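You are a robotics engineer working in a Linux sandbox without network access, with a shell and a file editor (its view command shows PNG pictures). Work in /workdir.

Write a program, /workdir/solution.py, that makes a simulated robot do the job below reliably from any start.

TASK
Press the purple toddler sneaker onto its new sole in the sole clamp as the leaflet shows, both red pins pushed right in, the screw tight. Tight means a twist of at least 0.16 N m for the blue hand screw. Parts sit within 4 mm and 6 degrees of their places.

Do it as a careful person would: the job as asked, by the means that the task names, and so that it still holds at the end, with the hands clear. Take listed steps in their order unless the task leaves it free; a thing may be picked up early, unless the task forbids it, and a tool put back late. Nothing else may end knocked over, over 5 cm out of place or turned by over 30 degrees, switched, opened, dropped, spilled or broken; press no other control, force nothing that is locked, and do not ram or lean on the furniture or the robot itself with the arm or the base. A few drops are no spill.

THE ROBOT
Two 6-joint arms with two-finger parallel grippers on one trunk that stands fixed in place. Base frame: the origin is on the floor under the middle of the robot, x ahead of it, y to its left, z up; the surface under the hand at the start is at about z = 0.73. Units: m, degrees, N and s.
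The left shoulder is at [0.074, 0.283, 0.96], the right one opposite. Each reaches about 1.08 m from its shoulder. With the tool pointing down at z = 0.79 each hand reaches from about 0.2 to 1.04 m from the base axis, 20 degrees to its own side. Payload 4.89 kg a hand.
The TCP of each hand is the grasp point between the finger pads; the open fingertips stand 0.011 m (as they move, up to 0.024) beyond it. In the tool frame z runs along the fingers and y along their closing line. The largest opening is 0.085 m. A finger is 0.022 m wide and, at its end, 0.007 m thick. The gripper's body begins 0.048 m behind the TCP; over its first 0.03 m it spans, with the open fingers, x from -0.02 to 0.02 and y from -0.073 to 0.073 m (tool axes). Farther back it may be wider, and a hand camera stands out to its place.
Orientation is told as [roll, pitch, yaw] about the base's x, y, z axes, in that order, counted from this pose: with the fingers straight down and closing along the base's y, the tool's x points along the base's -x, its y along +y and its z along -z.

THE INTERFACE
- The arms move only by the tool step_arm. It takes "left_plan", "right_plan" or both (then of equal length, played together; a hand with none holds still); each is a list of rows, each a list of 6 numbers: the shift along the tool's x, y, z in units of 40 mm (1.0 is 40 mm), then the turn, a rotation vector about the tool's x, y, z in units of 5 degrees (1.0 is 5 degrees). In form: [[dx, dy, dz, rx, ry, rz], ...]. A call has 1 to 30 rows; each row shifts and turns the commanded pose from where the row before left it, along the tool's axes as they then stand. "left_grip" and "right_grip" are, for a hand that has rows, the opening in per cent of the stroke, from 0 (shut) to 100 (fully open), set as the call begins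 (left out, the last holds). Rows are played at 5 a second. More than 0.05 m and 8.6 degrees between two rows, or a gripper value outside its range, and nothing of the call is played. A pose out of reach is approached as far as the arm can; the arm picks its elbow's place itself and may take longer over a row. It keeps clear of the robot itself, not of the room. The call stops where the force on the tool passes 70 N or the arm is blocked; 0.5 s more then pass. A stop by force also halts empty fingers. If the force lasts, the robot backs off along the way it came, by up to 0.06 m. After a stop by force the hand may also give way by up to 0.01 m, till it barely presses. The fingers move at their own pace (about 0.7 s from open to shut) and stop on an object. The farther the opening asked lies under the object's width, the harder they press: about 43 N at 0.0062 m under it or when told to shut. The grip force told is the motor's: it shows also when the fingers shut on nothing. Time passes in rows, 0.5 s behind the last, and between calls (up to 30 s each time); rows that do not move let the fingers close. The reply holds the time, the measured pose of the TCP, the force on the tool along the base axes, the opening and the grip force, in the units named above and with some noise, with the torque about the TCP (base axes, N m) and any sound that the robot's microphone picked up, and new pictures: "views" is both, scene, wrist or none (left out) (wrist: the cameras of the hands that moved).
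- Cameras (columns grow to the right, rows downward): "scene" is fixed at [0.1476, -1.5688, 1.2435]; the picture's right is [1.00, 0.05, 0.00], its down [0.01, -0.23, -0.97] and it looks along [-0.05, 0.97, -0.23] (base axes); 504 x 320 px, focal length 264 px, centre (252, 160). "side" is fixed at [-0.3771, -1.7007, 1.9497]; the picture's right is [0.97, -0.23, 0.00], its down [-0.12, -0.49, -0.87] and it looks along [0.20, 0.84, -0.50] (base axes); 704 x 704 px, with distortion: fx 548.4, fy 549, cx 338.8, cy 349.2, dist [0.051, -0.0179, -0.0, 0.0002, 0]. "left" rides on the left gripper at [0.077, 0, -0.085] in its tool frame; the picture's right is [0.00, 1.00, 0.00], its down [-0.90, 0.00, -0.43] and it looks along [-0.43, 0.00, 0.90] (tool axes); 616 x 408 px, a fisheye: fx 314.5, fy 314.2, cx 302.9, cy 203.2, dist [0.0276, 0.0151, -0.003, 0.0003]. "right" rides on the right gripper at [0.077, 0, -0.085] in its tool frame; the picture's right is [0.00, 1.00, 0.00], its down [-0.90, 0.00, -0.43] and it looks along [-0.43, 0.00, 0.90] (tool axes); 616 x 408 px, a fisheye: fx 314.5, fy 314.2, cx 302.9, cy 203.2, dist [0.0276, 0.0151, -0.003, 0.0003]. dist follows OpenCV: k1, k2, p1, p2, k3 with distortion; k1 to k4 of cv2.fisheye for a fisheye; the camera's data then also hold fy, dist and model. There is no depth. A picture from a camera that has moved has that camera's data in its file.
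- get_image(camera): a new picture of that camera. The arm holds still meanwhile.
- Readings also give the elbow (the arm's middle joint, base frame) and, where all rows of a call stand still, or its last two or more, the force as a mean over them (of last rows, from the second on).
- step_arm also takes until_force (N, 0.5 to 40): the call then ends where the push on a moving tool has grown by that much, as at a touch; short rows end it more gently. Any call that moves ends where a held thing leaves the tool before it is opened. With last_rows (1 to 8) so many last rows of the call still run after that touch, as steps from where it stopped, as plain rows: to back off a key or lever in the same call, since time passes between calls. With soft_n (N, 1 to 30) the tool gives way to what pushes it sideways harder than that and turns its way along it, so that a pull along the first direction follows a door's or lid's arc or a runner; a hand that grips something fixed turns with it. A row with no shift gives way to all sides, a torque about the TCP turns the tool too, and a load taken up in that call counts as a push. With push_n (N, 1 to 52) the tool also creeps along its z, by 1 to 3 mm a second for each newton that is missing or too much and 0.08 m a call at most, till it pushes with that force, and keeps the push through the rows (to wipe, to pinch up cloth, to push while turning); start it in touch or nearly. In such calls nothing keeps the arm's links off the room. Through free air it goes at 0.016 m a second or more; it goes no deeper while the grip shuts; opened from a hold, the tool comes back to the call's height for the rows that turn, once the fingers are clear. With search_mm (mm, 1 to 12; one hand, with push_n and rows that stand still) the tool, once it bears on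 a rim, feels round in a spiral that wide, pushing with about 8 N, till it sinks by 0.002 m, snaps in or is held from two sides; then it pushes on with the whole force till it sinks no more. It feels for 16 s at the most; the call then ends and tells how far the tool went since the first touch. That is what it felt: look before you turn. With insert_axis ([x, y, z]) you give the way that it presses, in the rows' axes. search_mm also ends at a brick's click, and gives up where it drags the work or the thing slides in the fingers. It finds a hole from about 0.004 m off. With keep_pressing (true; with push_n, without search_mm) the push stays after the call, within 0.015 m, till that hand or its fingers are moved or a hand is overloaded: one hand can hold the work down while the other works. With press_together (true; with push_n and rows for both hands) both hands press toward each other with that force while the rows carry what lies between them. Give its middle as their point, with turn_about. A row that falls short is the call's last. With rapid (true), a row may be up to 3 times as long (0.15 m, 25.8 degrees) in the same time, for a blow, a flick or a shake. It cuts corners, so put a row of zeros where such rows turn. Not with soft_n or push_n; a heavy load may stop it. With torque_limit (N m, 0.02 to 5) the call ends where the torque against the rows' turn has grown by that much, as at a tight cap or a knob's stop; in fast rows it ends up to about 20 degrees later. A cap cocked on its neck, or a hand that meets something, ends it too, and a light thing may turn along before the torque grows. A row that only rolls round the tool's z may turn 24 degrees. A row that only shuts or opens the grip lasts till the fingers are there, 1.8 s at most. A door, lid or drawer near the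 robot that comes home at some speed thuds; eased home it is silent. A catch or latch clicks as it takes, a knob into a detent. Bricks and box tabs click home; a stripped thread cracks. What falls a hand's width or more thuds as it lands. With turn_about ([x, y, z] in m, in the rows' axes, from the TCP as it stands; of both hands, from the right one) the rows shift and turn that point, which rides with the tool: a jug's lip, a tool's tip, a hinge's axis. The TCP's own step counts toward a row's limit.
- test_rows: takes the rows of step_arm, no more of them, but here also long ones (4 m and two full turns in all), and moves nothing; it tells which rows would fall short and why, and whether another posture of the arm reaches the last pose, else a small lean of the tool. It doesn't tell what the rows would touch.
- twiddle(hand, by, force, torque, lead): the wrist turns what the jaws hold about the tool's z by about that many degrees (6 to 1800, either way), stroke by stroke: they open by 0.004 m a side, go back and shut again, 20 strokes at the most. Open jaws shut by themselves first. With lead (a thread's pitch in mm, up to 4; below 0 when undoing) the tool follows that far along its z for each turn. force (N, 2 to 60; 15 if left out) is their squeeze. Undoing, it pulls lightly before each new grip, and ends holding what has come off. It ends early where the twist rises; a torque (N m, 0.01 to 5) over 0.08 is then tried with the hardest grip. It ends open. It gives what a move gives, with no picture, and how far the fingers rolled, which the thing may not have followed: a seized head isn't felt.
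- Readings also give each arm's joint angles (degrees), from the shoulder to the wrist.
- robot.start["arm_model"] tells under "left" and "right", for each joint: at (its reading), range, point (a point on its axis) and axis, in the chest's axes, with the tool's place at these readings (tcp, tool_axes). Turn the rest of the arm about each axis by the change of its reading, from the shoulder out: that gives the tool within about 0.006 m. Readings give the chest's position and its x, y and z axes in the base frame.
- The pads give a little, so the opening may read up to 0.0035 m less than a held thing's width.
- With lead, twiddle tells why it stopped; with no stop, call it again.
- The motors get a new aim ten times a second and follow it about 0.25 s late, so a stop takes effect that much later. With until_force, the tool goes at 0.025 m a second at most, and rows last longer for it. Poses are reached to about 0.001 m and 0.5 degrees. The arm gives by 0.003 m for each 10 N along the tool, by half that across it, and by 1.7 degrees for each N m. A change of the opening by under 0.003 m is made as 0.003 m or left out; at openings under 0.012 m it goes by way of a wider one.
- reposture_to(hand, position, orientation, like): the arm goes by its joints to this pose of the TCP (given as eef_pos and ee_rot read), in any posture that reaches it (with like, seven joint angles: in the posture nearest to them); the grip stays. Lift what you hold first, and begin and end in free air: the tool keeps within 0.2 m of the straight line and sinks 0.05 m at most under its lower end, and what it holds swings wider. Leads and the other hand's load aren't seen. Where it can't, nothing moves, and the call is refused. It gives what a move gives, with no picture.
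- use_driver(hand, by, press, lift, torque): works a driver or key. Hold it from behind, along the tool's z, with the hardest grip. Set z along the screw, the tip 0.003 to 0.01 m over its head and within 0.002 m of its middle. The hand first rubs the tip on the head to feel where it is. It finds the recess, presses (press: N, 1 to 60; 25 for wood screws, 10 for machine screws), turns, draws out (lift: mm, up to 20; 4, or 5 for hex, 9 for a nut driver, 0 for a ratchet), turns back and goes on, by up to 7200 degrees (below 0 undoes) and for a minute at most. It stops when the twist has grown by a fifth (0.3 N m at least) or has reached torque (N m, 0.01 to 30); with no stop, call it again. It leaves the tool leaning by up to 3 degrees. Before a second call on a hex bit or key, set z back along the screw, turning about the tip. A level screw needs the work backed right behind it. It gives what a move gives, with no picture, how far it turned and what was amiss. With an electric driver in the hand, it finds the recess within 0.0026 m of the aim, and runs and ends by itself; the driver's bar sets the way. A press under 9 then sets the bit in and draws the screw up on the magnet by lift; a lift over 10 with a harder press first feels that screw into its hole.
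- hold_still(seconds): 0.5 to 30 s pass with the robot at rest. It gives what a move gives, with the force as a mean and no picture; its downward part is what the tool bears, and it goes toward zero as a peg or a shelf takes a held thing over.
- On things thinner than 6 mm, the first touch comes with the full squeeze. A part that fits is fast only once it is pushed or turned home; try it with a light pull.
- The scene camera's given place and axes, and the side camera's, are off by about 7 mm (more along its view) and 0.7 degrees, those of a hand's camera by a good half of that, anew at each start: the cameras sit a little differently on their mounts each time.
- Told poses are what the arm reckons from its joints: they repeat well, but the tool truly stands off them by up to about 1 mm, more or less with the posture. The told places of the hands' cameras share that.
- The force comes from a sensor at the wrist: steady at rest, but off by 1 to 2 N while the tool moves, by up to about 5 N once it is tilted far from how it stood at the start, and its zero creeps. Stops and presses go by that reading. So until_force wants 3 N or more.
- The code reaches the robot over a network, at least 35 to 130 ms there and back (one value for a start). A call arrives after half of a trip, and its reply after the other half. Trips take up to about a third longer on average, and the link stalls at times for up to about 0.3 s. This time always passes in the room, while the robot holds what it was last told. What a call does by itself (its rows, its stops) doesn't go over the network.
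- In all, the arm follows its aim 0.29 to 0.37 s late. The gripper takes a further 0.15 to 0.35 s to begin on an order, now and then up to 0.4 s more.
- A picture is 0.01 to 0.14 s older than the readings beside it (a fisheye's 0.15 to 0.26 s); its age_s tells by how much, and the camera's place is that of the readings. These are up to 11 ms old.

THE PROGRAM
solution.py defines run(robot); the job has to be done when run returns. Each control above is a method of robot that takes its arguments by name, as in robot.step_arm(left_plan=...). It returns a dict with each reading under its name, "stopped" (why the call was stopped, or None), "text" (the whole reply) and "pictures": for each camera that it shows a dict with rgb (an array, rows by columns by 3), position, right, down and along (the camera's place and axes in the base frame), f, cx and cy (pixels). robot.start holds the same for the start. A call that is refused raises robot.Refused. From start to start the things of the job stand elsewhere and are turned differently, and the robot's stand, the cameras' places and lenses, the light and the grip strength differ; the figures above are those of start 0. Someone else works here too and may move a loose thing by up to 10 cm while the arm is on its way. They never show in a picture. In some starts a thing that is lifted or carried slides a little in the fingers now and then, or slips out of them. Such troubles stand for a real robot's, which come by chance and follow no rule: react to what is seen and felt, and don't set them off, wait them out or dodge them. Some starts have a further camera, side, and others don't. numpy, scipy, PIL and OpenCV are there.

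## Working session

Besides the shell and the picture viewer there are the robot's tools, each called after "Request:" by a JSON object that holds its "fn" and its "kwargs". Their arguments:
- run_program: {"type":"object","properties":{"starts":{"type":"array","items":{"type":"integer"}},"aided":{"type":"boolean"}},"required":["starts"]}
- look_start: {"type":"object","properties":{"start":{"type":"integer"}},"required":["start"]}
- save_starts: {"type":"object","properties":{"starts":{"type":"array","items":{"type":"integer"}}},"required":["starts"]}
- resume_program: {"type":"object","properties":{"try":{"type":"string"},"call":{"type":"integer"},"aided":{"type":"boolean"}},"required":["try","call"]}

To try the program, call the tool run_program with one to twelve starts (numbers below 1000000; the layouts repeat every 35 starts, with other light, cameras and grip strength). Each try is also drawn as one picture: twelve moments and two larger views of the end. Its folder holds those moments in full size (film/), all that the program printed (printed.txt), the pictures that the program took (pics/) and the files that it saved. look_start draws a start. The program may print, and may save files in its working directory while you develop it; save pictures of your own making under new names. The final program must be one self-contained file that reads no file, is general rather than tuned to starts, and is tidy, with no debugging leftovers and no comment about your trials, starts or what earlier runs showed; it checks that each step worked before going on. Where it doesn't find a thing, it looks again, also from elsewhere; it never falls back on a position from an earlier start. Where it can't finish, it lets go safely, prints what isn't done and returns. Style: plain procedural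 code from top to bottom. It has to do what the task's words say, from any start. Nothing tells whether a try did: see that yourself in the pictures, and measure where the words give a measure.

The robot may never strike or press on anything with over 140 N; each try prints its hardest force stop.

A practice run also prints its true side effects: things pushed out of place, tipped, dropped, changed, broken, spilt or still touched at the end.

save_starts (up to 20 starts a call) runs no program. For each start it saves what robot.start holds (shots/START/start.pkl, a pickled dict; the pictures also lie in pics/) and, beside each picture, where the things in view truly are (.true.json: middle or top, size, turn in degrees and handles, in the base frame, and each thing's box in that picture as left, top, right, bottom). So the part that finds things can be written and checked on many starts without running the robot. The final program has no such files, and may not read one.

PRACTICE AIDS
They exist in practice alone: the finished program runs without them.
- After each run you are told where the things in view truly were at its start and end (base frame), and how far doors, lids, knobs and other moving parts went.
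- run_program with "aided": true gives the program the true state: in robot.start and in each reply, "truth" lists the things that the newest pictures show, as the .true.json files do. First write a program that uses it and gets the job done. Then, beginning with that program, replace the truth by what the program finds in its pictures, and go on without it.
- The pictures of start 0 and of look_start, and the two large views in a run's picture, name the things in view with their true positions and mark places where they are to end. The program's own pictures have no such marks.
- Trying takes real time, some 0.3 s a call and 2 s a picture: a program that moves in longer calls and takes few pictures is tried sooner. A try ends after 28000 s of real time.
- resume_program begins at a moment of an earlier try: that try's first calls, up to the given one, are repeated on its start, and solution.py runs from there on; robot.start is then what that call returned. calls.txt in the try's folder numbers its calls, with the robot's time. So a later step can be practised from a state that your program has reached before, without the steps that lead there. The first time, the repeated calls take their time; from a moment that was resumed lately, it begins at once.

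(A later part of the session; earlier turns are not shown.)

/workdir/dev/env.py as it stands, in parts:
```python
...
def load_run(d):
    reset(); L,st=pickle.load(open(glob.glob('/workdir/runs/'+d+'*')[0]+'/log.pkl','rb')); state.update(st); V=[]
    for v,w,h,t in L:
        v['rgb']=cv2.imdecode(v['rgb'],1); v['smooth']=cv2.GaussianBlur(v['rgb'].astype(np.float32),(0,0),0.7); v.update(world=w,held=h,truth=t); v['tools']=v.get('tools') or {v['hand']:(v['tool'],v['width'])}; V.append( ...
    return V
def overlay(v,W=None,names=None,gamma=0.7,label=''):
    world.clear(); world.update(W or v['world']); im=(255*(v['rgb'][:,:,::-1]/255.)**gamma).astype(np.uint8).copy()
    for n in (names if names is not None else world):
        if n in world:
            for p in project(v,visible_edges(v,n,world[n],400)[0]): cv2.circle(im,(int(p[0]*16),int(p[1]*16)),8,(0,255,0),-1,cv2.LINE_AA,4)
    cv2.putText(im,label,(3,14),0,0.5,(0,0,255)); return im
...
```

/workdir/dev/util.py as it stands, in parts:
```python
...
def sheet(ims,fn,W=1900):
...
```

Request:
{"fn": "run_program", "kwargs": {"starts": [0,2,6,24,19,33,23,29], "aided": true}}

```text
start 0: the program ran to its end; ended at 914 s after 332 calls; force stops 0; side effects: none; picture: runs/020_start0/film.png
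truly, at the start (base frame, m): shaped foam pad middle [0.736, 0.336, 0.735], turned -34.0 degrees; small white sole middle [0.852, 0.179, 0.735], turned -10.0 degrees; purple toddler sneaker middle [0.768, -0.228, 0.758], turned 8.0 degrees; wooden pressing block middle [0.718, -0.328, 0.765], turned -111.0 degrees; cross beam middle [0.729, -0.028, 0.745], turned -89.0 degrees; red lock pin middle [0.782, 0.077, 0.739], turned 10.0 degrees; red lock pin middle [0.651, -0.078, 0.739], turned 152.0 degrees; blue hand screw middle [0.797, -0.335, 0.742], turned 92.0 degrees; small polishing brush middle [0.74, 0.465, 0.741], turned 0.0 degrees; blue kit box right front ear middle [0.702, 0.581, 0.731], turned to -0.0 degrees (shut 90.0, open 0.0); blue kit box right side middle [0.793, 0.581, 0.731], turned to 0.0 degrees (shut 90.0, open 0.0)
truly, at the end (base frame, m): shaped foam pad middle [0.86, -0.02, 0.751], turned -91.0 degrees; small white sole middle [0.86, -0.02, 0.761], turned -91.0 degrees; purple toddler sneaker middle [0.86, -0.019, 0.794], turned -91.0 degrees; wooden pressing block middle [0.859, 0.022, 0.809], turned 92.0 degrees; cross beam middle [0.86, -0.02, 0.869], turned -90.0 degrees; red lock pin middle [0.855, 0.1, 0.865], turned -90.0 degrees; red lock pin middle [0.855, -0.14, 0.865], turned -90.0 degrees; blue hand screw middle [0.86, 0.021, 0.881], turned 100.0 degrees; small polishing brush middle [0.74, 0.465, 0.741], turned 0.0 degrees; blue kit box right front ear middle [0.702, 0.581, 0.731], turned to -0.0 degrees (shut 90.0, open 0.0); blue kit box inner wall middle [0.653, 0.7, 0.731], turned to 0.0 degrees (shut 90.0, open 0.0); blue kit box front wall middle [0.704, 0.7, 0.731], turned to -0.0 degrees (shut 90.0, open 0.0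); blue kit box right side middle [0.793, 0.581, 0.731], turned to 0.0 degrees (shut 90.0, open 0.0)
truly, parts that move: blue kit box right front ear turns from 90 (shut) to 0 (open) degrees: -0 at the start, -0 to -0 on the way, -0 at the end; blue kit box right side turns from 90 (shut) to 0 (open) degrees: 0 at the start, 0 to 0 on the way, 0 at the end; blue kit box inner wall turns from 90 (shut) to 0 (open) degrees: 0 at the start, 0 to 0 on the way, 0 at the end; blue kit box wall top turns from 90 (shut) to 0 (open) degrees: -0 at the start, -0 to -0 on the way, -0 at the end; blue kit box front wall turns from 90 (shut) to 0 (open) degrees: -0 at the start, -0 to -0 on the way, -0 at the end; blue kit box right back ear turns from 90 (shut) to 0 (open) degrees: 0 at the start, 0 to 0 on the way, 0 at the end; blue kit box right lid wing turns from 90 (shut) to 0 (open) degrees: 0 at the start, 0 to 0 on the way, 0 at the end
Done: the sneaker is pressed onto its sole, both pins are in and the screw is tight.

start 2: the program ran to its end; ended at 679 s after 158 calls; force stops 0; side effects: sp block is still touched; picture: runs/020_start2/film.png
truly, at the start (base frame, m): shaped foam pad middle [0.653, 0.272, 0.735], turned -88.0 degrees; small white sole middle [0.796, 0.223, 0.735], turned 3.0 degrees; purple toddler sneaker middle [0.764, -0.235, 0.758], turned 11.0 degrees; wooden pressing block middle [0.94, -0.138, 0.765], turned -61.0 degrees; cross beam middle [0.742, -0.037, 0.745], turned -83.0 degrees; red lock pin middle [0.647, 0.099, 0.739], turned -140.0 degrees; red lock pin middle [0.654, -0.098, 0.739], turned -145.0 degrees; blue hand screw middle [0.932, -0.311, 0.742], turned 178.0 degrees
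truly, at the end (base frame, m): shaped foam pad middle [0.86, -0.019, 0.751], turned -91.0 degrees; small white sole middle [0.86, -0.019, 0.761], turned -90.0 degrees; purple toddler sneaker middle [0.86, -0.02, 0.794], turned -90.0 degrees; wooden pressing block middle [0.96, -0.195, 0.744], turned 26.0 degrees; cross beam middle [0.742, -0.037, 0.745], turned -83.0 degrees; red lock pin middle [0.647, 0.099, 0.739], turned -140.0 degrees; red lock pin middle [0.654, -0.098, 0.739], turned -145.0 degrees; blue hand screw middle [0.932, -0.311, 0.742], turned 178.0 degrees; press leaflet middle [1.101, 0.04, 0.863], turned -92.0 degrees; left cream footbed middle [0.875, -0.51, 0.734], turned 0.0 degrees; pink flower strap middle [1.035, -0.525, 0.755], turned 0.0 degrees; small polishing brush middle [0.74, 0.465, 0.741], turned 0.0 degrees; blue kit box right front ear middle [0.702, 0.581, 0.731], turned to -0.0 degrees (shut 90.0, open 0.0); blue kit box inner wall middle [0.653, 0.7, 0.731], turned to 0.0 degrees (shut 90.0, open 0.0); blue kit box wall top middle [0.678, 0.7, 0.731], turned to -0.0 degrees (shut 90.0, open 0.0); blue kit box front wall middle [0.704, 0.7, 0.731], turned to -0.0 degrees (shut 90.0, open 0.0)
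truly, parts that move: blue kit box right front ear turns from 90 (shut) to 0 (open) degrees: -0 at the start, -0 to -0 on the way, -0 at the end; blue kit box inner wall turns from 90 (shut) to 0 (open) degrees: 0 at the start, 0 to 0 on the way, 0 at the end; blue kit box wall top turns from 90 (shut) to 0 (open) degrees: -0 at the start, -0 to -0 on the way, -0 at the end; blue kit box front wall turns from 90 (shut) to 0 (open) degrees: -0 at the start, -0 to -0 on the way, -0 at the end; blue kit box right side turns from 90 (shut) to 0 (open) degrees: 0 at the start, 0 to 0 on the way, 0 at the end; blue kit box right back ear turns from 90 (shut) to 0 (open) degrees: 0 at the start, 0 to 0 on the way, 0 at the end; blue kit box right lid wing turns from 90 (shut) to 0 (open) degrees: 0 at the start, 0 to 0 on the way, 0 at the end
Not done: the block could not be put in its place
The hands are not clear: there is no free way for the right hand

start 6: the program ran to its end; ended at 649 s after 257 calls; force stops 0; side effects: none; picture: runs/020_start6/film.png
truly, at the start (base frame, m): shaped foam pad middle [0.88, 0.351, 0.735], turned -164.0 degrees; small white sole middle [0.787, 0.196, 0.735], turned -2.0 degrees; purple toddler sneaker middle [0.921, -0.223, 0.758], turned 21.0 degrees; wooden pressing block middle [0.803, -0.361, 0.765], turned -59.0 degrees; cross beam middle [0.698, 0.003, 0.745], turned -85.0 degrees; red lock pin middle [0.782, 0.103, 0.739], turned -42.0 degrees; red lock pin middle [0.762, -0.188, 0.739], turned 147.0 degrees; blue hand screw middle [1.07, -0.241, 0.742], turned 159.0 degrees; small polishing brush middle [0.74, 0.465, 0.741], turned 0.0 degrees
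truly, at the end (base frame, m): shaped foam pad middle [0.861, -0.021, 0.751], turned -90.0 degrees; small white sole middle [0.861, -0.021, 0.761], turned -90.0 degrees; purple toddler sneaker middle [0.862, -0.02, 0.794], turned -89.0 degrees; wooden pressing block middle [0.86, 0.021, 0.809], turned 90.0 degrees; cross beam middle [0.861, -0.02, 0.869], turned -90.0 degrees; red lock pin middle [0.856, 0.1, 0.865], turned -90.0 degrees; red lock pin middle [0.856, -0.14, 0.865], turned -90.0 degrees; blue hand screw middle [1.081, -0.234, 0.742], turned 175.0 degrees; small polishing brush middle [0.74, 0.465, 0.741], turned 0.0 degrees; blue kit box right front ear middle [0.702, 0.581, 0.731], turned to -0.0 degrees (shut 90.0, open 0.0); blue kit box inner wall middle [0.653, 0.7, 0.731], turned to 0.0 degrees (shut 90.0, open 0.0); blue kit box wall top middle [0.678, 0.7, 0.731], turned to -0.0 degrees (shut 90.0, open 0.0); blue kit box front wall middle [0.704, 0.7, 0.731], turned to -0.0 degrees (shut 90.0, open 0.0); blue kit box right side middle [0.793, 0.581, 0.731], turned to 0.0 degrees (shut 90.0, open 0.0)
truly, parts that move: blue kit box right front ear turns from 90 (shut) to 0 (open) degrees: -0 at the start, -0 to -0 on the way, -0 at the end; blue kit box inner wall turns from 90 (shut) to 0 (open) degrees: 0 at the start, 0 to 0 on the way, 0 at the end; blue kit box wall top turns from 90 (shut) to 0 (open) degrees: -0 at the start, -0 to -0 on the way, -0 at the end; blue kit box front wall turns from 90 (shut) to 0 (open) degrees: -0 at the start, -0 to -0 on the way, -0 at the end; blue kit box right side turns from 90 (shut) to 0 (open) degrees: 0 at the start, 0 to 0 on the way, 0 at the end; blue kit box right back ear turns from 90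 (shut) to 0 (open) degrees: 0 at the start, 0 to 0 on the way, 0 at the end; blue kit box right lid wing turns from 90 (shut) to 0 (open) degrees: 0 at the start, 0 to 0 on the way, 0 at the end; blue kit box back wall turns from 90 (shut) to 0 (open) degrees: -0 at the start, -0 to -0 on the way, -0 at the end
Not done: the screw could not be put in its place

start 24: the program ran to its end; ended at 653 s after 229 calls; force stops 0; side effects: none; picture: runs/020_start24/film.png
truly, at the start (base frame, m): shaped foam pad middle [0.788, 0.391, 0.735], turned 131.0 degrees; small white sole middle [0.848, 0.211, 0.735], turned 2.0 degrees; purple toddler sneaker middle [0.773, -0.17, 0.758], turned -7.0 degrees; wooden pressing block middle [0.694, -0.28, 0.765], turned 165.0 degrees; cross beam middle [0.716, 0.028, 0.745], turned -91.0 degrees; red lock pin middle [0.638, 0.319, 0.739], turned -15.0 degrees; red lock pin middle [0.642, -0.199, 0.739], turned -1.0 degrees; blue hand screw middle [0.925, -0.26, 0.766], turned -145.0 degrees
truly, at the end (base frame, m): shaped foam pad middle [0.86, 0.03, 0.751], turned -91.0 degrees; small white sole middle [0.861, 0.031, 0.761], turned -90.0 degrees; purple toddler sneaker middle [0.861, 0.03, 0.794], turned -91.0 degrees; wooden pressing block middle [0.694, -0.28, 0.765], turned 165.0 degrees; cross beam middle [0.716, 0.028, 0.745], turned -91.0 degrees; red lock pin middle [0.638, 0.319, 0.739], turned -15.0 degrees; red lock pin middle [0.642, -0.199, 0.739], turned -1.0 degrees; blue hand screw middle [0.925, -0.26, 0.766], turned -145.0 degrees; small polishing brush middle [0.74, 0.515, 0.741], turned 0.0 degrees; blue kit box right front ear middle [0.702, 0.631, 0.731], turned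 to -0.0 degrees (shut 90.0, open 0.0); blue kit box inner wall middle [0.653, 0.75, 0.731], turned to 0.0 degrees (shut 90.0, open 0.0); blue kit box right side middle [0.793, 0.631, 0.731], turned to 0.0 degrees (shut 90.0, open 0.0); blue kit box wall top middle [0.678, 0.75, 0.731], turned to -0.0 degrees (shut 90.0, open 0.0); blue kit box front wall middle [0.704, 0.75, 0.731], turned to -0.0 degrees (shut 90.0, open 0.0)
truly, parts that move: blue kit box right front ear turns from 90 (shut) to 0 (open) degrees: -0 at the start, -0 to -0 on the way, -0 at the end; blue kit box inner wall turns from 90 (shut) to 0 (open) degrees: 0 at the start, 0 to 0 on the way, 0 at the end; blue kit box right side turns from 90 (shut) to 0 (open) degrees: 0 at the start, 0 to 0 on the way, 0 at the end; blue kit box wall top turns from 90 (shut) to 0 (open) degrees: -0 at the start, -0 to -0 on the way, -0 at the end; blue kit box front wall turns from 90 (shut) to 0 (open) degrees: -0 at the start, -0 to -0 on the way, -0 at the end; blue kit box right back ear turns from 90 (shut) to 0 (open) degrees: 0 at the start, 0 to 0 on the way, 0 at the end; blue kit box right lid wing turns from 90 (shut) to 0 (open) degrees: 0 at the start, 0 to 0 on the way, 0 at the end; blue kit box back wall turns from 90 (shut) to 0 (open) degrees: -0 at the start, -0 to -0 on the way, -0 at the end
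Not done: the block could not be put in its place

start 19: the program ran to its end; ended at 820 s after 317 calls; force stops 0; side effects: none; picture: runs/020_start19/film.png
truly, at the start (base frame, m): shaped foam pad middle [0.756, 0.332, 0.735], turned 95.0 degrees; small white sole middle [0.854, 0.179, 0.735], turned 173.0 degrees; purple toddler sneaker middle [0.721, -0.261, 0.758], turned -175.0 degrees; wooden pressing block middle [0.864, -0.229, 0.765], turned -54.0 degrees; cross beam middle [0.728, -0.031, 0.745], turned 92.0 degrees; red lock pin middle [0.688, 0.157, 0.739], turned 174.0 degrees; red lock pin middle [0.649, -0.016, 0.739], turned 80.0 degrees; blue hand screw middle [1.047, -0.305, 0.742], turned 177.0 degrees
truly, at the end (base frame, m): shaped foam pad middle [0.861, -0.019, 0.751], turned -91.0 degrees; small white sole middle [0.86, -0.02, 0.761], turned -90.0 degrees; purple toddler sneaker middle [0.861, -0.021, 0.794], turned -91.0 degrees; wooden pressing block middle [0.859, 0.019, 0.809], turned -89.0 degrees; cross beam middle [0.86, -0.02, 0.869], turned -90.0 degrees; red lock pin middle [0.856, 0.1, 0.865], turned -90.0 degrees; red lock pin middle [0.855, -0.14, 0.865], turned -90.0 degrees; blue hand screw middle [0.86, 0.021, 0.881], turned 99.0 degrees; small polishing brush middle [0.74, 0.465, 0.741], turned 0.0 degrees; blue kit box inner wall middle [0.653, 0.7, 0.731], turned to 0.0 degrees (shut 90.0, open 0.0); blue kit box front wall middle [0.704, 0.7, 0.731], turned to -0.0 degrees (shut 90.0, open 0.0); blue kit box right side middle [0.793, 0.581, 0.731], turned to 0.0 degrees (shut 90.0, open 0.0)
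truly, parts that move: blue kit box right front ear turns from 90 (shut) to 0 (open) degrees: -0 at the start, -0 to -0 on the way, -0 at the end; blue kit box inner wall turns from 90 (shut) to 0 (open) degrees: 0 at the start, 0 to 0 on the way, 0 at the end; blue kit box wall top turns from 90 (shut) to 0 (open) degrees: -0 at the start, -0 to -0 on the way, -0 at the end; blue kit box front wall turns from 90 (shut) to 0 (open) degrees: -0 at the start, -0 to -0 on the way, -0 at the end; blue kit box right side turns from 90 (shut) to 0 (open) degrees: 0 at the start, 0 to 0 on the way, 0 at the end; blue kit box right back ear turns from 90 (shut) to 0 (open) degrees: 0 at the start, 0 to 0 on the way, 0 at the end; blue kit box right lid wing turns from 90 (shut) to 0 (open) degrees: 0 at the start, 0 to 0 on the way, 0 at the end; blue kit box back wall turns from 90 (shut) to 0 (open) degrees: -0 at the start, -0 to -0 on the way, -0 at the end
Done: the sneaker is pressed onto its sole, both pins are in and the screw is tight.

start 33: the program ran to its end; ended at 808 s after 316 calls; force stops 0; side effects: none; picture: runs/020_start33/film.png
truly, at the start (base frame, m): shaped foam pad middle [0.945, 0.364, 0.735], turned -175.0 degrees; small white sole middle [0.863, 0.189, 0.735], turned -169.0 degrees; purple toddler sneaker middle [0.894, -0.21, 0.758], turned -14.0 degrees; wooden pressing block middle [0.779, -0.314, 0.765], turned 17.0 degrees; cross beam middle [0.693, -0.114, 0.745], turned -77.0 degrees; red lock pin middle [0.693, 0.083, 0.739], turned -32.0 degrees; red lock pin middle [0.791, -0.005, 0.739], turned -20.0 degrees; blue hand screw middle [0.979, -0.328, 0.742], turned -58.0 degrees
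truly, at the end (base frame, m): shaped foam pad middle [0.86, -0.02, 0.751], turned -91.0 degrees; small white sole middle [0.86, -0.02, 0.761], turned -90.0 degrees; purple toddler sneaker middle [0.86, -0.018, 0.794], turned -92.0 degrees; wooden pressing block middle [0.86, 0.02, 0.809], turned -89.0 degrees; cross beam middle [0.86, -0.02, 0.869], turned -90.0 degrees; red lock pin middle [0.856, 0.1, 0.865], turned -90.0 degrees; red lock pin middle [0.855, -0.14, 0.865], turned -90.0 degrees; blue hand screw middle [0.86, 0.021, 0.881], turned 95.0 degrees; small polishing brush middle [0.74, 0.465, 0.741], turned 0.0 degrees; blue kit box right front ear middle [0.702, 0.581, 0.731], turned to -0.0 degrees (shut 90.0, open 0.0); blue kit box inner wall middle [0.653, 0.7, 0.731], turned to 0.0 degrees (shut 90.0, open 0.0); blue kit box front wall middle [0.704, 0.7, 0.731], turned to -0.0 degrees (shut 90.0, open 0.0); blue kit box right side middle [0.793, 0.581, 0.731], turned to 0.0 degrees (shut 90.0, open 0.0)
truly, parts that move: blue kit box right front ear turns from 90 (shut) to 0 (open) degrees: -0 at the start, -0 to -0 on the way, -0 at the end; blue kit box inner wall turns from 90 (shut) to 0 (open) degrees: 0 at the start, 0 to 0 on the way, 0 at the end; blue kit box wall top turns from 90 (shut) to 0 (open) degrees: -0 at the start, -0 to -0 on the way, -0 at the end; blue kit box front wall turns from 90 (shut) to 0 (open) degrees: -0 at the start, -0 to -0 on the way, -0 at the end; blue kit box right side turns from 90 (shut) to 0 (open) degrees: 0 at the start, 0 to 0 on the way, 0 at the end; blue kit box right back ear turns from 90 (shut) to 0 (open) degrees: 0 at the start, 0 to 0 on the way, 0 at the end; blue kit box right lid wing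 turns from 90 (shut) to 0 (open) degrees: 0 at the start, 0 to 0 on the way, 0 at the end; blue kit box lid turns from 90 (shut) to 0 (open) degrees: -0 at the start, -0 to -0 on the way, -0 at the end
Done: the sneaker is pressed onto its sole, both pins are in and the screw is tight.

start 23: the program ran to its end; ended at 867 s after 336 calls; force stops 0; side effects: none; picture: runs/020_start23/film.png
truly, at the start (base frame, m): shaped foam pad middle [0.814, 0.344, 0.735], turned 9.0 degrees; small white sole middle [0.764, 0.17, 0.735], turned 6.0 degrees; purple toddler sneaker middle [0.869, -0.206, 0.758], turned -169.0 degrees; wooden pressing block middle [0.761, -0.328, 0.765], turned 170.0 degrees; cross beam middle [0.716, -0.046, 0.745], turned -91.0 degrees; red lock pin middle [0.66, -0.029, 0.739], turned 167.0 degrees; red lock pin middle [0.636, -0.357, 0.739], turned 121.0 degrees; blue hand screw middle [1.02, -0.369, 0.742], turned 68.0 degrees
truly, at the end (base frame, m): shaped foam pad middle [0.861, -0.019, 0.751], turned -90.0 degrees; small white sole middle [0.862, -0.019, 0.761], turned -90.0 degrees; purple toddler sneaker middle [0.861, -0.02, 0.794], turned -91.0 degrees; wooden pressing block middle [0.859, 0.02, 0.809], turned -89.0 degrees; cross beam middle [0.86, -0.019, 0.869], turned -90.0 degrees; red lock pin middle [0.855, -0.14, 0.865], turned -90.0 degrees; red lock pin middle [0.855, 0.1, 0.865], turned -90.0 degrees; blue hand screw middle [0.86, 0.022, 0.881], turned 38.0 degrees; small polishing brush middle [0.74, 0.465, 0.741], turned 0.0 degrees; blue kit box right front ear middle [0.702, 0.581, 0.731], turned to -0.0 degrees (shut 90.0, open 0.0); blue kit box inner wall middle [0.653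, 0.7, 0.731], turned to 0.0 degrees (shut 90.0, open 0.0); blue kit box wall top middle [0.678, 0.7, 0.731], turned to -0.0 degrees (shut 90.0, open 0.0); blue kit box front wall middle [0.704, 0.7, 0.731], turned to -0.0 degrees (shut 90.0, open 0.0); blue kit box right side middle [0.793, 0.581, 0.731], turned to 0.0 degrees (shut 90.0, open 0.0)
truly, parts that move: blue kit box right front ear turns from 90 (shut) to 0 (open) degrees: -0 at the start, -0 to -0 on the way, -0 at the end; blue kit box inner wall turns from 90 (shut) to 0 (open) degrees: 0 at the start, 0 to 0 on the way, 0 at the end; blue kit box wall top turns from 90 (shut) to 0 (open) degrees: -0 at the start, -0 to -0 on the way, -0 at the end; blue kit box front wall turns from 90 (shut) to 0 (open) degrees: -0 at the start, -0 to -0 on the way, -0 at the end; blue kit box right side turns from 90 (shut) to 0 (open) degrees: 0 at the start, 0 to 0 on the way, 0 at the end; blue kit box right back ear turns from 90 (shut) to 0 (open) degrees: 0 at the start, 0 to 0 on the way, 0 at the end; blue kit box right lid wing turns from 90 (shut) to 0 (open) degrees: 0 at the start, 0 to 0 on the way, 0 at the end; blue kit box back wall turns from 90 (shut) to 0 (open) degrees: -0 at the start, -0 to -0 on the way, -0 at the end
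Done: the sneaker is pressed onto its sole, both pins are in and the screw is tight.

start 29: the program ran to its end; ended at 906 s after 347 calls; force stops 0; side effects: none; picture: runs/020_start29/film.png
truly, at the start (base frame, m): shaped foam pad middle [0.782, 0.327, 0.735], turned -25.0 degrees; small white sole middle [0.761, 0.197, 0.735], turned 0.0 degrees; purple toddler sneaker middle [0.887, -0.221, 0.758], turned 2.0 degrees; wooden pressing block middle [1.051, -0.286, 0.765], turned 92.0 degrees; cross beam middle [0.755, -0.038, 0.745], turned -83.0 degrees; red lock pin middle [0.67, 0.062, 0.739], turned 27.0 degrees; red lock pin middle [0.666, -0.041, 0.739], turned -6.0 degrees; blue hand screw middle [0.799, -0.349, 0.742], turned 52.0 degrees; small polishing brush middle [0.74, 0.465, 0.741], turned 0.0 degrees
truly, at the end (base frame, m): shaped foam pad middle [0.861, -0.022, 0.751], turned -89.0 degrees; small white sole middle [0.861, -0.02, 0.761], turned -90.0 degrees; purple toddler sneaker middle [0.862, -0.022, 0.794], turned -89.0 degrees; wooden pressing block middle [0.859, 0.021, 0.809], turned -90.0 degrees; cross beam middle [0.86, -0.021, 0.869], turned -90.0 degrees; red lock pin middle [0.855, 0.099, 0.865], turned -90.0 degrees; red lock pin middle [0.855, -0.141, 0.865], turned -90.0 degrees; blue hand screw middle [0.86, 0.02, 0.881], turned 100.0 degrees; small polishing brush middle [0.74, 0.465, 0.741], turned 0.0 degrees; blue kit box right front ear middle [0.702, 0.581, 0.731], turned to -0.0 degrees (shut 90.0, open 0.0); blue kit box right side middle [0.793, 0.581, 0.731], turned to 0.0 degrees (shut 90.0, open 0.0)
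truly, parts that move: blue kit box right front ear turns from 90 (shut) to 0 (open) degrees: -0 at the start, -0 to -0 on the way, -0 at the end; blue kit box inner wall turns from 90 (shut) to 0 (open) degrees: 0 at the start, 0 to 0 on the way, 0 at the end; blue kit box wall top turns from 90 (shut) to 0 (open) degrees: -0 at the start, -0 to -0 on the way, -0 at the end; blue kit box front wall turns from 90 (shut) to 0 (open) degrees: -0 at the start, -0 to -0 on the way, -0 at the end; blue kit box right side turns from 90 (shut) to 0 (open) degrees: 0 at the start, 0 to 0 on the way, 0 at the end; blue kit box right back ear turns from 90 (shut) to 0 (open) degrees: 0 at the start, 0 to 0 on the way, 0 at the end; blue kit box right lid wing turns from 90 (shut) to 0 (open) degrees: 0 at the start, 0 to 0 on the way, 0 at the end
Done: the sneaker is pressed onto its sole, both pins are in and the screw is tight.
```

```bash
cd /workdir && cat > n.sh <<'E'
# n.sh RUN_startS from-label [to-label] : notes between two SNAPs
sed 's/array//g' /workdir/runs/$1/notes.txt | awk -v a="SNAP $2" -v b="SNAP ${3:-zzz}" 'index($0,a){p=1} index($0,b){p=0} p' | cut -c1-${W:-170} | sed 's/  */ /g'
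E
sh n.sh 020_start2 block | head -30; echo; sh n.sh 020_start6 screw | head -24; echo; sh n.sh 020_start24 block | head -14
```

```text
[c106 v43] SNAP block
[c106 v43] plan block True 4.74 12.00 [-0.05 0.36 -0.93] [ 0. 0.34 -0.94]
[c110 v44] pick block right 0.46 [-2.1 -0.45 0. 0. 0. 1.04] 0.46 [(([ 940., -138., 765.]), -61.0, 0)]
[c113 v44] shut 27 26.90 41.00 [-0.28 -0.57 1.11]
[c114 v45] load 0.34 1.00 [-1.06 0.23 0.7 0.31 0.12 0.45] 26.90
[c115 v45] PRINT Setback: stopped in row 6 (right hand): the held thing left the tool; the commanded pose is now the measured one
[c124 v48] find block 0.37 [ 950.6 -135.35 729.2 0. 0. 124.79] [(([ 951., -136., 765.]), -56.0, 0)]
[c124 v48] plan block True 6.39 12.00 [ 0.02 0.43 -0.9 ] [ 0. 0.34 -0.94]
[c127 v49] pick block right 0.44 [1.25 0.05 0. 0. 0. 0.74] 0.44 [(([ 951., -136., 765.]), -56.0, 0)]
[c130 v49] shut 27 27.10 41.20 [ 0.04 -0.24 1.47]
[c131 v50] load 0.25 1.00 [ 1.23 -0.4 0.91 -0.41 -0.11 0.5 ] 27.10
[c133 v50] PRINT Setback: stopped in row 7 (right hand): the held thing left the tool; the commanded pose is now the measured one
[c142 v53] find block 0.39 [ 976.14 -226.75 742.7 34.05 -107.11 -107.11] [(([ 957., -198., 743.]), 36.0, 90)]
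[c142 v53] plan block False 11.85 12.00 [ 0.22 -0.45 -0.87] [ 0.61 0.61 -0.5 ]
[c144 v54] pick block right 0.30 [-1.11 0. -0.57 0. -0.13 -0. ] 0.31 [(([ 957., -198., 743.]), 36.0, 90)]
[c147 v54] shut 52 52.00 40.50 [-0.5 -0.11 1.91]
[c148 v55] load 0.15 1.00 [-1.38 1.34 -1.54 0.02 -0.41 -0.37] 52.00
[c148 v55] PRINT Setback: the block cannot be made out in the fingers
[c149 v55] PRINT Setback: there is no free way for the right hand
[c150 v55] PRINT Setback: there is no free way for the right hand
[c151 v55] PRINT Setback: there is no free way for the right hand
[c152 v55] PRINT Setback: there is no free way for the right hand
[c153 v55] PRINT Setback: there is no free way for the right hand
[c154 v55] PRINT Setback: there is no free way for the right hand
[c155 v55] PRINT Setback: there is no free way for the right hand
[c156 v55] PRINT Setback: there is no free way for the right hand
[c157 v55] PRINT Setback: there is no free way for the right hand
[c157 v55] PRINT Not done: the block could not be put in its place
[c158 v55] PRINT The hands are not clear: there is no free way for the right hand

[c239 v92] SNAP screw
[c239 v92] plan screw True 24.21 21.50 [ 0.51 -0.04 -0.86] [ 0.5 0.87 -0. ]
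[c243 v93] pick screw right 0.41 [ 0.09 0.45 0.73 -0.24 -0. 0.03] 0.41 [(([1070., -241., 742.]), 159.0, 97)]
[c246 v93] shut 14 15.60 25.40 [-0.43 0.12 0.77]
[c247 v94] load 0.07 1.00 [ 1.62 2.12 -0.5 -0.24 0.11 -0.32] 15.60
[c247 v94] PRINT Setback: the screw cannot be made out in the fingers
[c249 v94] PRINT Setback: stopped in row 5 (right hand): the held thing left the tool; the commanded pose is now the measured one
[c256 v94] PRINT Setback: there is no free way for the right hand
[c256 v94] PRINT Setback: there is no free way for the right hand
[c256 v94] PRINT Setback: there is no free way for the right hand
[c256 v94] PRINT Setback: there is no free way for the right hand
[c256 v94] PRINT Setback: there is no free way for the right hand
[c256 v94] PRINT Setback: there is no free way for the right hand
[c256 v94] PRINT Setback: there is no free way for the right hand
[c256 v94] PRINT Setback: there is no free way for the right hand
[c256 v94] PRINT Setback: there is no free way for the right hand
[c256 v94] PRINT Setback: there is no free way for the right hand
[c256 v94] PRINT Not done: the screw could not be put in its place

[c137 v53] SNAP block
[c137 v53] plan block True 0.67 12.00 [-0.48 0.13 -0.87] [-0. 0.5 -0.87]
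[c140 v54] pick block right 0.05 [-0.49 0.19 0. 0. 0. -1. ] 0.05 [(([ 694., -280., 765.]), 165.0, 0)]
[c140 v54] PRINT Setback: the block is no longer where it was
[c146 v57] find block 0.43 [ 694.42 -279.81 730.15 0. 0. 165.79] [(([ 694., -280., 765.]), 165.0, 0)]
[c146 v57] plan block True 0.67 12.00 [-0.48 0.12 -0.87] [-0. 0.5 -0.87]
[c148 v58] pick block right 0.06 [ 0.31 0.16 0. 0. 0. -2.01] 0.06 [(([ 694., -280., 765.]), 165.0, 0)]
[c148 v58] PRINT Setback: the block is no longer where it was
[c154 v61] find block 0.41 [ 694.25 -279.97 730.15 0. 0. 165.78] [(([ 694., -280., 765.]), 165.0, 0)]
[c154 v61] plan block True 0.67 12.00 [-0.48 0.12 -0.87] [-0. 0.5 -0.87]
[c156 v62] pick block right 0.07 [ 0.38 -0.16 0. 0. 0. -1.64] 0.07 [(([ 694., -280., 765.]), 165.0, 0)]
[c156 v62] PRINT Setback: the block is no longer where it was
[c162 v65] find block 0.43 [ 694.3 -279.95 730.15 0. 0. 165.38] [(([ 694., -280., 765.]), 165.0, 0)]
[c162 v65] plan block True 0.67 12.00 [-0.48 0.13 -0.87] [-0. 0.5 -0.87]
```

```bash
cd /workdir && cat > /tmp/t.py <<'E'
exec(open('/workdir/dev/env.py').read())
ims=[]
for r,n,I in (('020_start2','block',(45,50,54,55)),('020_start6','screw',(93,94)),('020_start24','block',(54,55,56))):
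    V=load_run(r)
    for i in I: ims.append(overlay(V[i],names=[n],label=r+' %d'%i))
sheet(ims,'/workdir/v/a.png')
E
python /tmp/t.py; sed -n '113,116p;131,135p' runs/020_start2/calls.txt | cut -c1-330
```

```text
113 287.7 s step_arm
114 288.5 s step_arm
115 290.3 s step_arm
116 291.8 s step_arm
131 338.1 s step_arm
132 340.0 s step_arm
133 342.3 s step_arm
134 343.8 s step_arm
135 345.8 s step_arm
```

View /workdir/v/a.png

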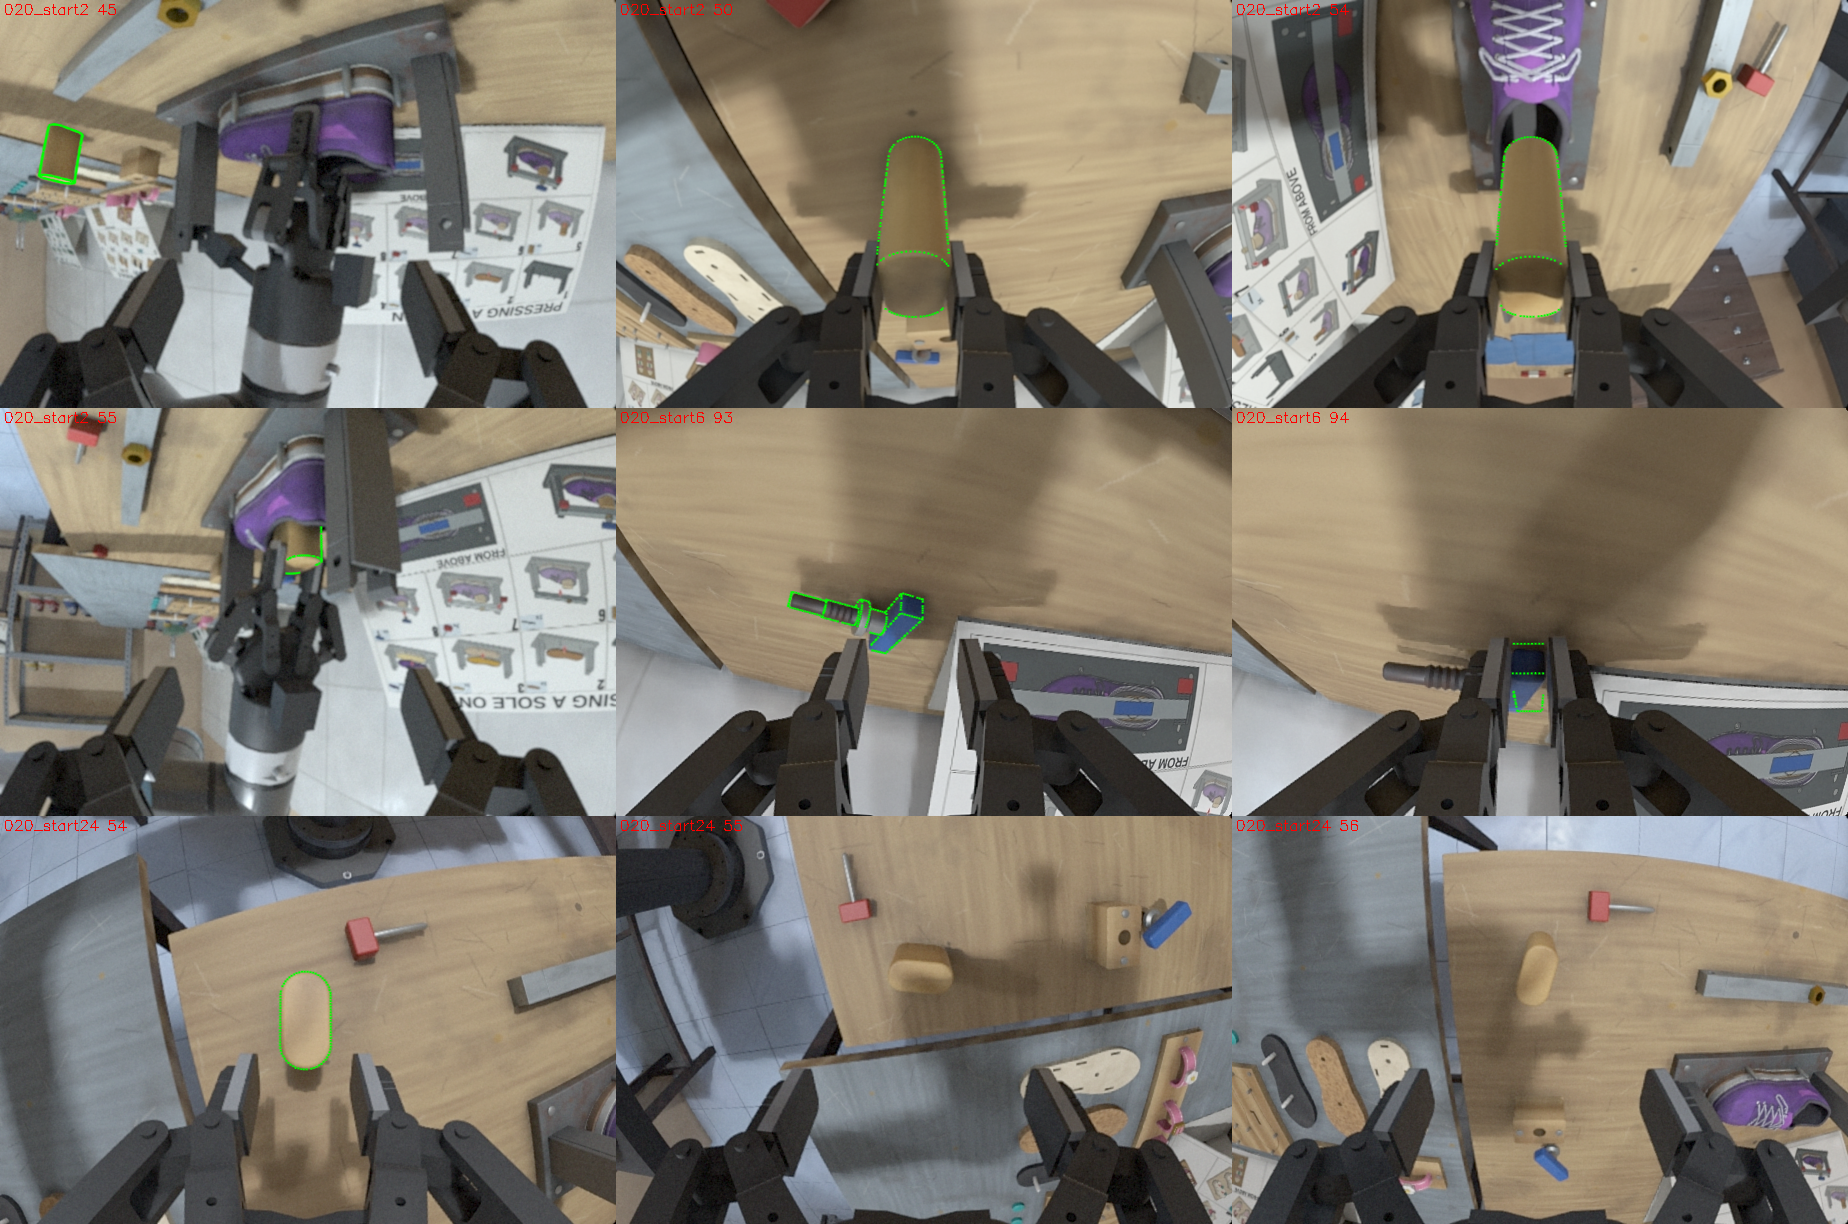

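```bash
cd /workdir && sed -i "s#glob.glob('/workdir/runs/'+d+'\*')\[0\]#sorted(glob.glob('/workdir/runs/'+d+'*'))[0]#" dev/env.py && cat > dev/pics.py <<'E'
# pics.py run name idx...
exec(open('/workdir/dev/env.py').read())
V=load_run(sys.argv[1]); sheet([overlay(V[int(i)],names=sys.argv[2].split(','),label=i) for i in sys.argv[3:]],'/workdir/v/a.png')
E
python dev/pics.py 020_start2 block 44 45 50 52 54 55; grep -h "left the tool\|no longer\|TEXT" runs/020_start{0,19,33,23,29}/notes.txt | cut -c1-150; grep -c Setback runs/020*/notes.txt
```

```text
[c209 v80] PRINT Setback: the second pin is no longer where it was
[c65 v25] PRINT Setback: stopped in row 21 (left hand): the held thing left the tool; the commanded pose is now the measured one
[c169 v64] PRINT Setback: the beam is no longer where it was
runs/020_start0/notes.txt:2
runs/020_start19/notes.txt:0
runs/020_start2/notes.txt:12
runs/020_start23/notes.txt:2
runs/020_start24/notes.txt:13
runs/020_start29/notes.txt:2
runs/020_start33/notes.txt:1
runs/020_start6/notes.txt:13
```

View /workdir/v/a.png

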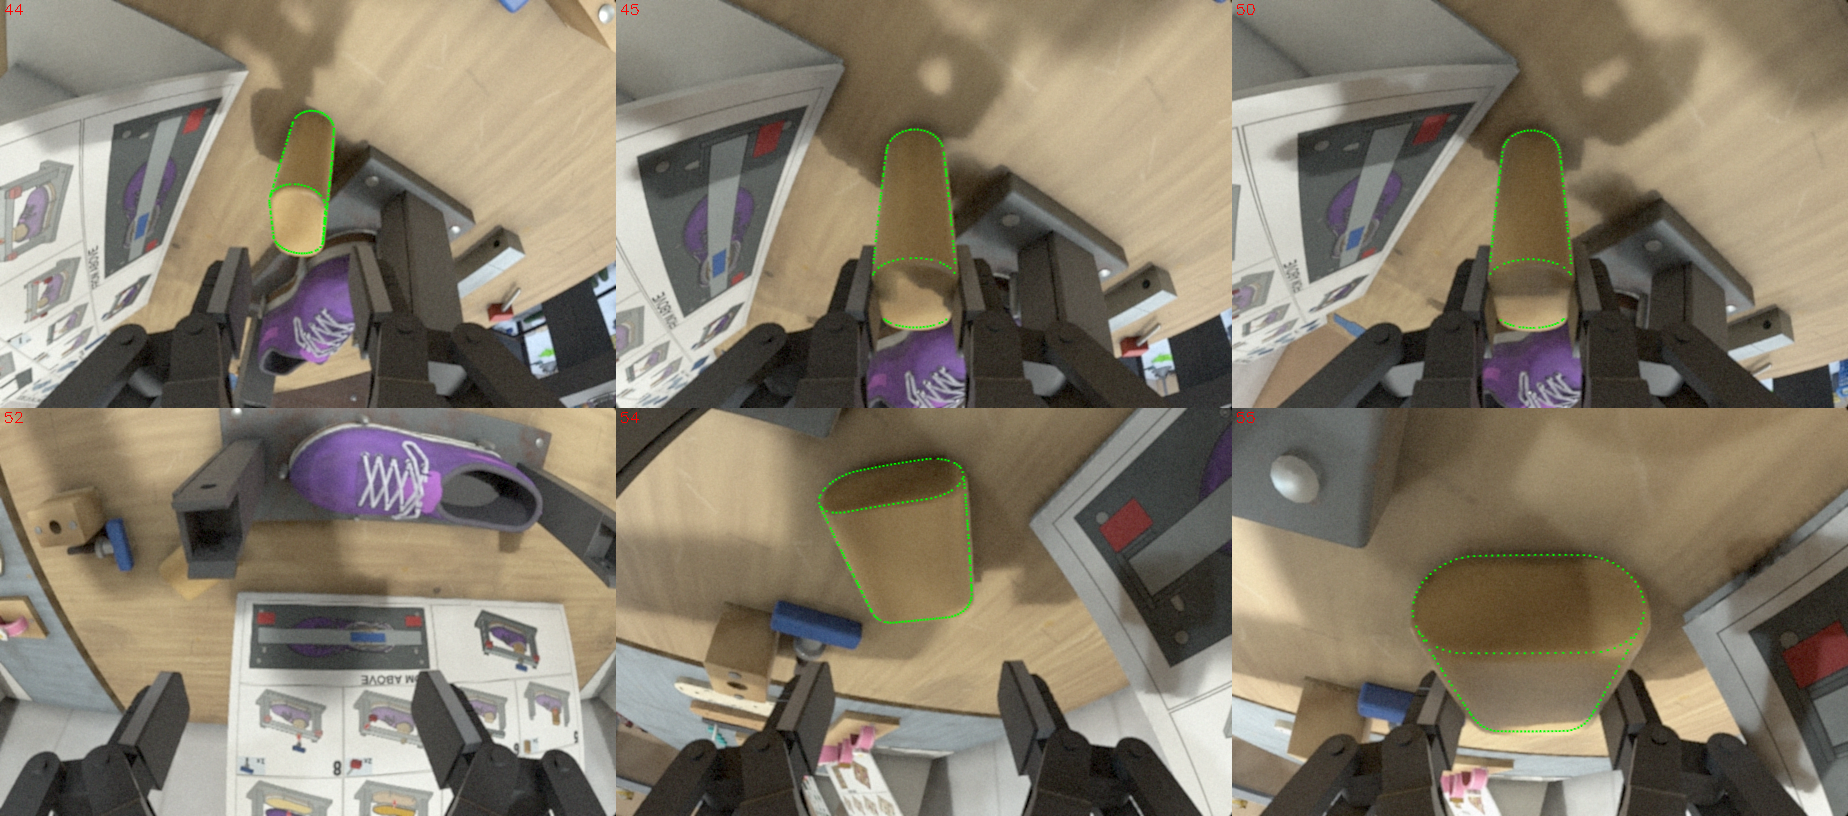

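```bash
cd /workdir && for r in 0 23 29 33; do echo == $r; sed 's/array//g;s/  */ /g' runs/020_start$r/notes.txt | grep -B2 -A3 Setback | cut -c1-150; done; sh n.sh 020_start23 screw | grep -v "144\.\|145\."
```

```text
== 0
[c45 v19] load 0.45 0.82 [ 0.17 0.37 0.11 -0.17 0.11 0.14] 43.90
[c48 v19] down True [-0.81 -0.69 0.45] [ 0.3 -0.2 0.7]
[c50 v21] PRINT Setback: the pad is not in the fingers
[c60 v24] find pad 0.54 [859.83 -19.57 746.52 0.81 -0.56 -90.92] [(([860., -19., 751.]), -91.0, 0)]
[c60 v24] SNAP sole
[c60 v24] plan sole True 3.42 12.00 [-0. 0. -1.] [ 0. 0. -1.]
--
[c206 v79] plan second pin True 0.63 12.00 [ 0. 0. -1.] [ 0. 0. -1.]
[c209 v80] pick second pin left 0.00 [-1.82 5.08 0. 0. 0. -1.32] 0.51 [(([765., 121., 739.]), 9.0, 0), (([ 856., -140., 865.]), -90.0, 0)]
[c209 v80] PRINT Setback: the second pin is no longer where it was
[c215 v83] find second pin 0.52 [766.64 107.01 739.29 0. 0. 98.46] [(([765., 121., 739.]), 9.0, 0), (([ 856., -140., 865.]), -90.0, 0)]
[c215 v83] plan second pin True 2.97 12.00 [-0. 0. -1.] [ 0. 0. -1.]
[c218 v84] pick second pin left 0.45 [-0.46 0.29 0. 0. 0. 0.07] 0.45 [(([765., 121., 739.]), 9.0, 0), (([ 856., -140., 865.]), -90.0, 0)]
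== 23
[c87 v34] shut 52 44.30 13.30 [-0.1 0.63 2.35]
[c88 v35] load 0.22 0.83 [-1.71 5.68 0.46 9.37 0.32 0.4 ] 44.30
[c89 v35] PRINT Setback: there is no free way for the right hand
[c101 v38] find sneaker 0.46 [ 787.87 -218.4 730.63 -0. -0. -179.7 ] [(([ 788., -219., 758.]), -180.0, 0)]
[c101 v38] plan sneaker True 0.50 12.00 [ 0.17 -0.01 -0.98] [ 0.01 0.17 -0.98]
[c103 v39] pick sneaker right 0.34 [-1.03 -0.4 0. 0. 0. 0.13] 0.34 [(([ 788., -219., 758.]), -180.0, 0)]
--
[c205 v79] pick second pin right 0.52 [ 0.09 0.67 0. 0. 0. -0.87] 0.52 [(([ 856., -140., 865.]), -90.0, 1), (([ 636., -357., 739.]), 121.0, 0)]
[c208 v79] shut 28 15.90 0.10 [ 0.18 -0.07 -0.28]
[c209 v80] PRINT Setback: the second pin is not in the fingers
[c218 v83] find second pin 0.49 [ 742.66 -335.92 739.63 -0. -0. -141.35] [(([ 856., -140., 865.]), -90.0, 1), (([ 731., -345., 739.]), 129.0, 0)]
[c218 v83] plan second pin True 2.02 12.00 [-0.14 -0.11 -0.98] [ 0.17 0. -0.98]
[c221 v84] pick second pin right 0.43 [-0.07 0.38 0. 0. 0. 1.31] 0.43 [(([ 856., -140., 865.]), -90.0, 1), (([ 731., -345., 739.]), 129.0, 0)]
== 29
[c61 v24] shut 52 49.90 31.80 [-0.33 0.14 1.88]
[c62 v25] load 0.47 0.96 [ 0.94 -0.8 -1.02 -0.31 -0.17 -0.25] 49.90
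[c65 v25] PRINT Setback: stopped in row 21 (left hand): the held thing left the tool; the commanded pose is now the measured one
[c75 v28] find sole 0.59 [ 818.12 5.15 767.45 2.3 16.86 -121.24] [(([820., 5., 772.]), -123.0, 13)]
[c75 v28] plan sole True 0.61 12.00 [ 0.01 0.36 -0.93] [ 0.01 0.17 -0.98]
[c77 v29] pick sole right 0.57 [ 0.32 -0.3 -0.01 0.02 0.03 -0.16] 0.21 [(([820., 5., 772.]), -123.0, 13)]
--
[c166 v63] plan beam True 0.84 12.00 [-0.02 0.17 -0.98] [-0. 0.17 -0.98]
[c169 v64] pick beam right 0.00 [ 0.93 -8.04 0. 0. 0. -2.93] 0.55 [(([773., -56., 745.]), -85.0, 0)]
[c169 v64] PRINT Setback: the beam is no longer where it was
[c175 v67] find beam 0.61 [772.86 -56.44 730.42 0. 0. -85.35] [(([773., -56., 745.]), -85.0, 0)]
[c175 v67] plan beam True 7.49 12.00 [ 0.03 -0.34 -0.94] [ 0. -0.34 -0.94]
[c180 v68] pick beam left 0.54 [-0.75 0.71 0. 0. 0. -0.12] 0.54 [(([773., -56., 745.]), -85.0, 0)]
== 33
[c35 v14] shut 52 44.30 3.60 [-1.03 -3.19 10.06]
[c36 v15] load 0.03 0.87 [ 0.1 1.47 -0.04 0. 0.01 1.06] 44.30
[c36 v15] PRINT Setback: the pad cannot be made out in the fingers
[c48 v18] find pad 0.45 [ 890.12 330.23 729.66 -0. -0. -174.52] [(([890., 330., 735.]), -175.0, 0)]
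[c48 v18] plan pad True 2.29 12.00 [ 0. 0. -1.] [ 0. 0. -1.]
[c50 v19] pick pad left 0.41 [ 0.96 -0.69 0. 0. 0. -0.42] 0.41 [(([890., 330., 735.]), -175.0, 0)]
[c244 v93] SNAP screw
[c244 v93] plan screw True 15.41 12.00 [ 0.29 0.71 -0.64] [ 0.98 -0.17 0. ]
[c248 v94] pick screw right 0.38 [ 0.11 1.31 0.9 -0.34 0. 0.04] 0.38 [(([1020., -369., 742.]), 68.0, 97)]
[c251 v94] shut 14 15.10 27.30 [-1.71 0.21 2.48]
[c252 v95] load 0.35 1.00 [-0.13 -0.33 -0.3 -0.19 -8.64 -0.03] 15.10
[c258 v97] load 0.43 1.00 [-4.69 -0.8 1.19 -1.2 2.1 -3.58] 15.10
[c261 v99] load 0.40 1.00 [ 0.21 0.18 -0.24 -0.05 0.37 0.47] 15.10
[c264 v99] down True [ 0.8 -1.09 -1.22] [-7.5 -1.9 2.7]
[c266 v101] load 0.42 1.00 [ 1.39 -0.46 0.11 0.06 -0.2 0.27] 15.10
[c266 v101] seated [-0. -0.57 -0.65 -0.35 -0.11 0.21]
[c270 v103] after 0.44 [-0.07 -0.94 -0.37 0.15 -0.46 -0.86] [(([860., 21., 897.]), 31.0, 0)]
[c270 v103] SNAP tighten
[c327 v103] step 0.24
[c328 v103] step 0.24
[c329 v103] step 0.30
[c329 v103] stroke 125.24 0.30 [-0.1 -0.6 0.4]
[c333 v105] after 0.33 [ 0.28 0.16 -1.14 -0.29 0.68 0.32] [(([860., 22., 881.]), 38.0, 0)]
[c333 v105] PRINT Done: the sneaker is pressed onto its sole, both pins are in and the screw is tight.
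```

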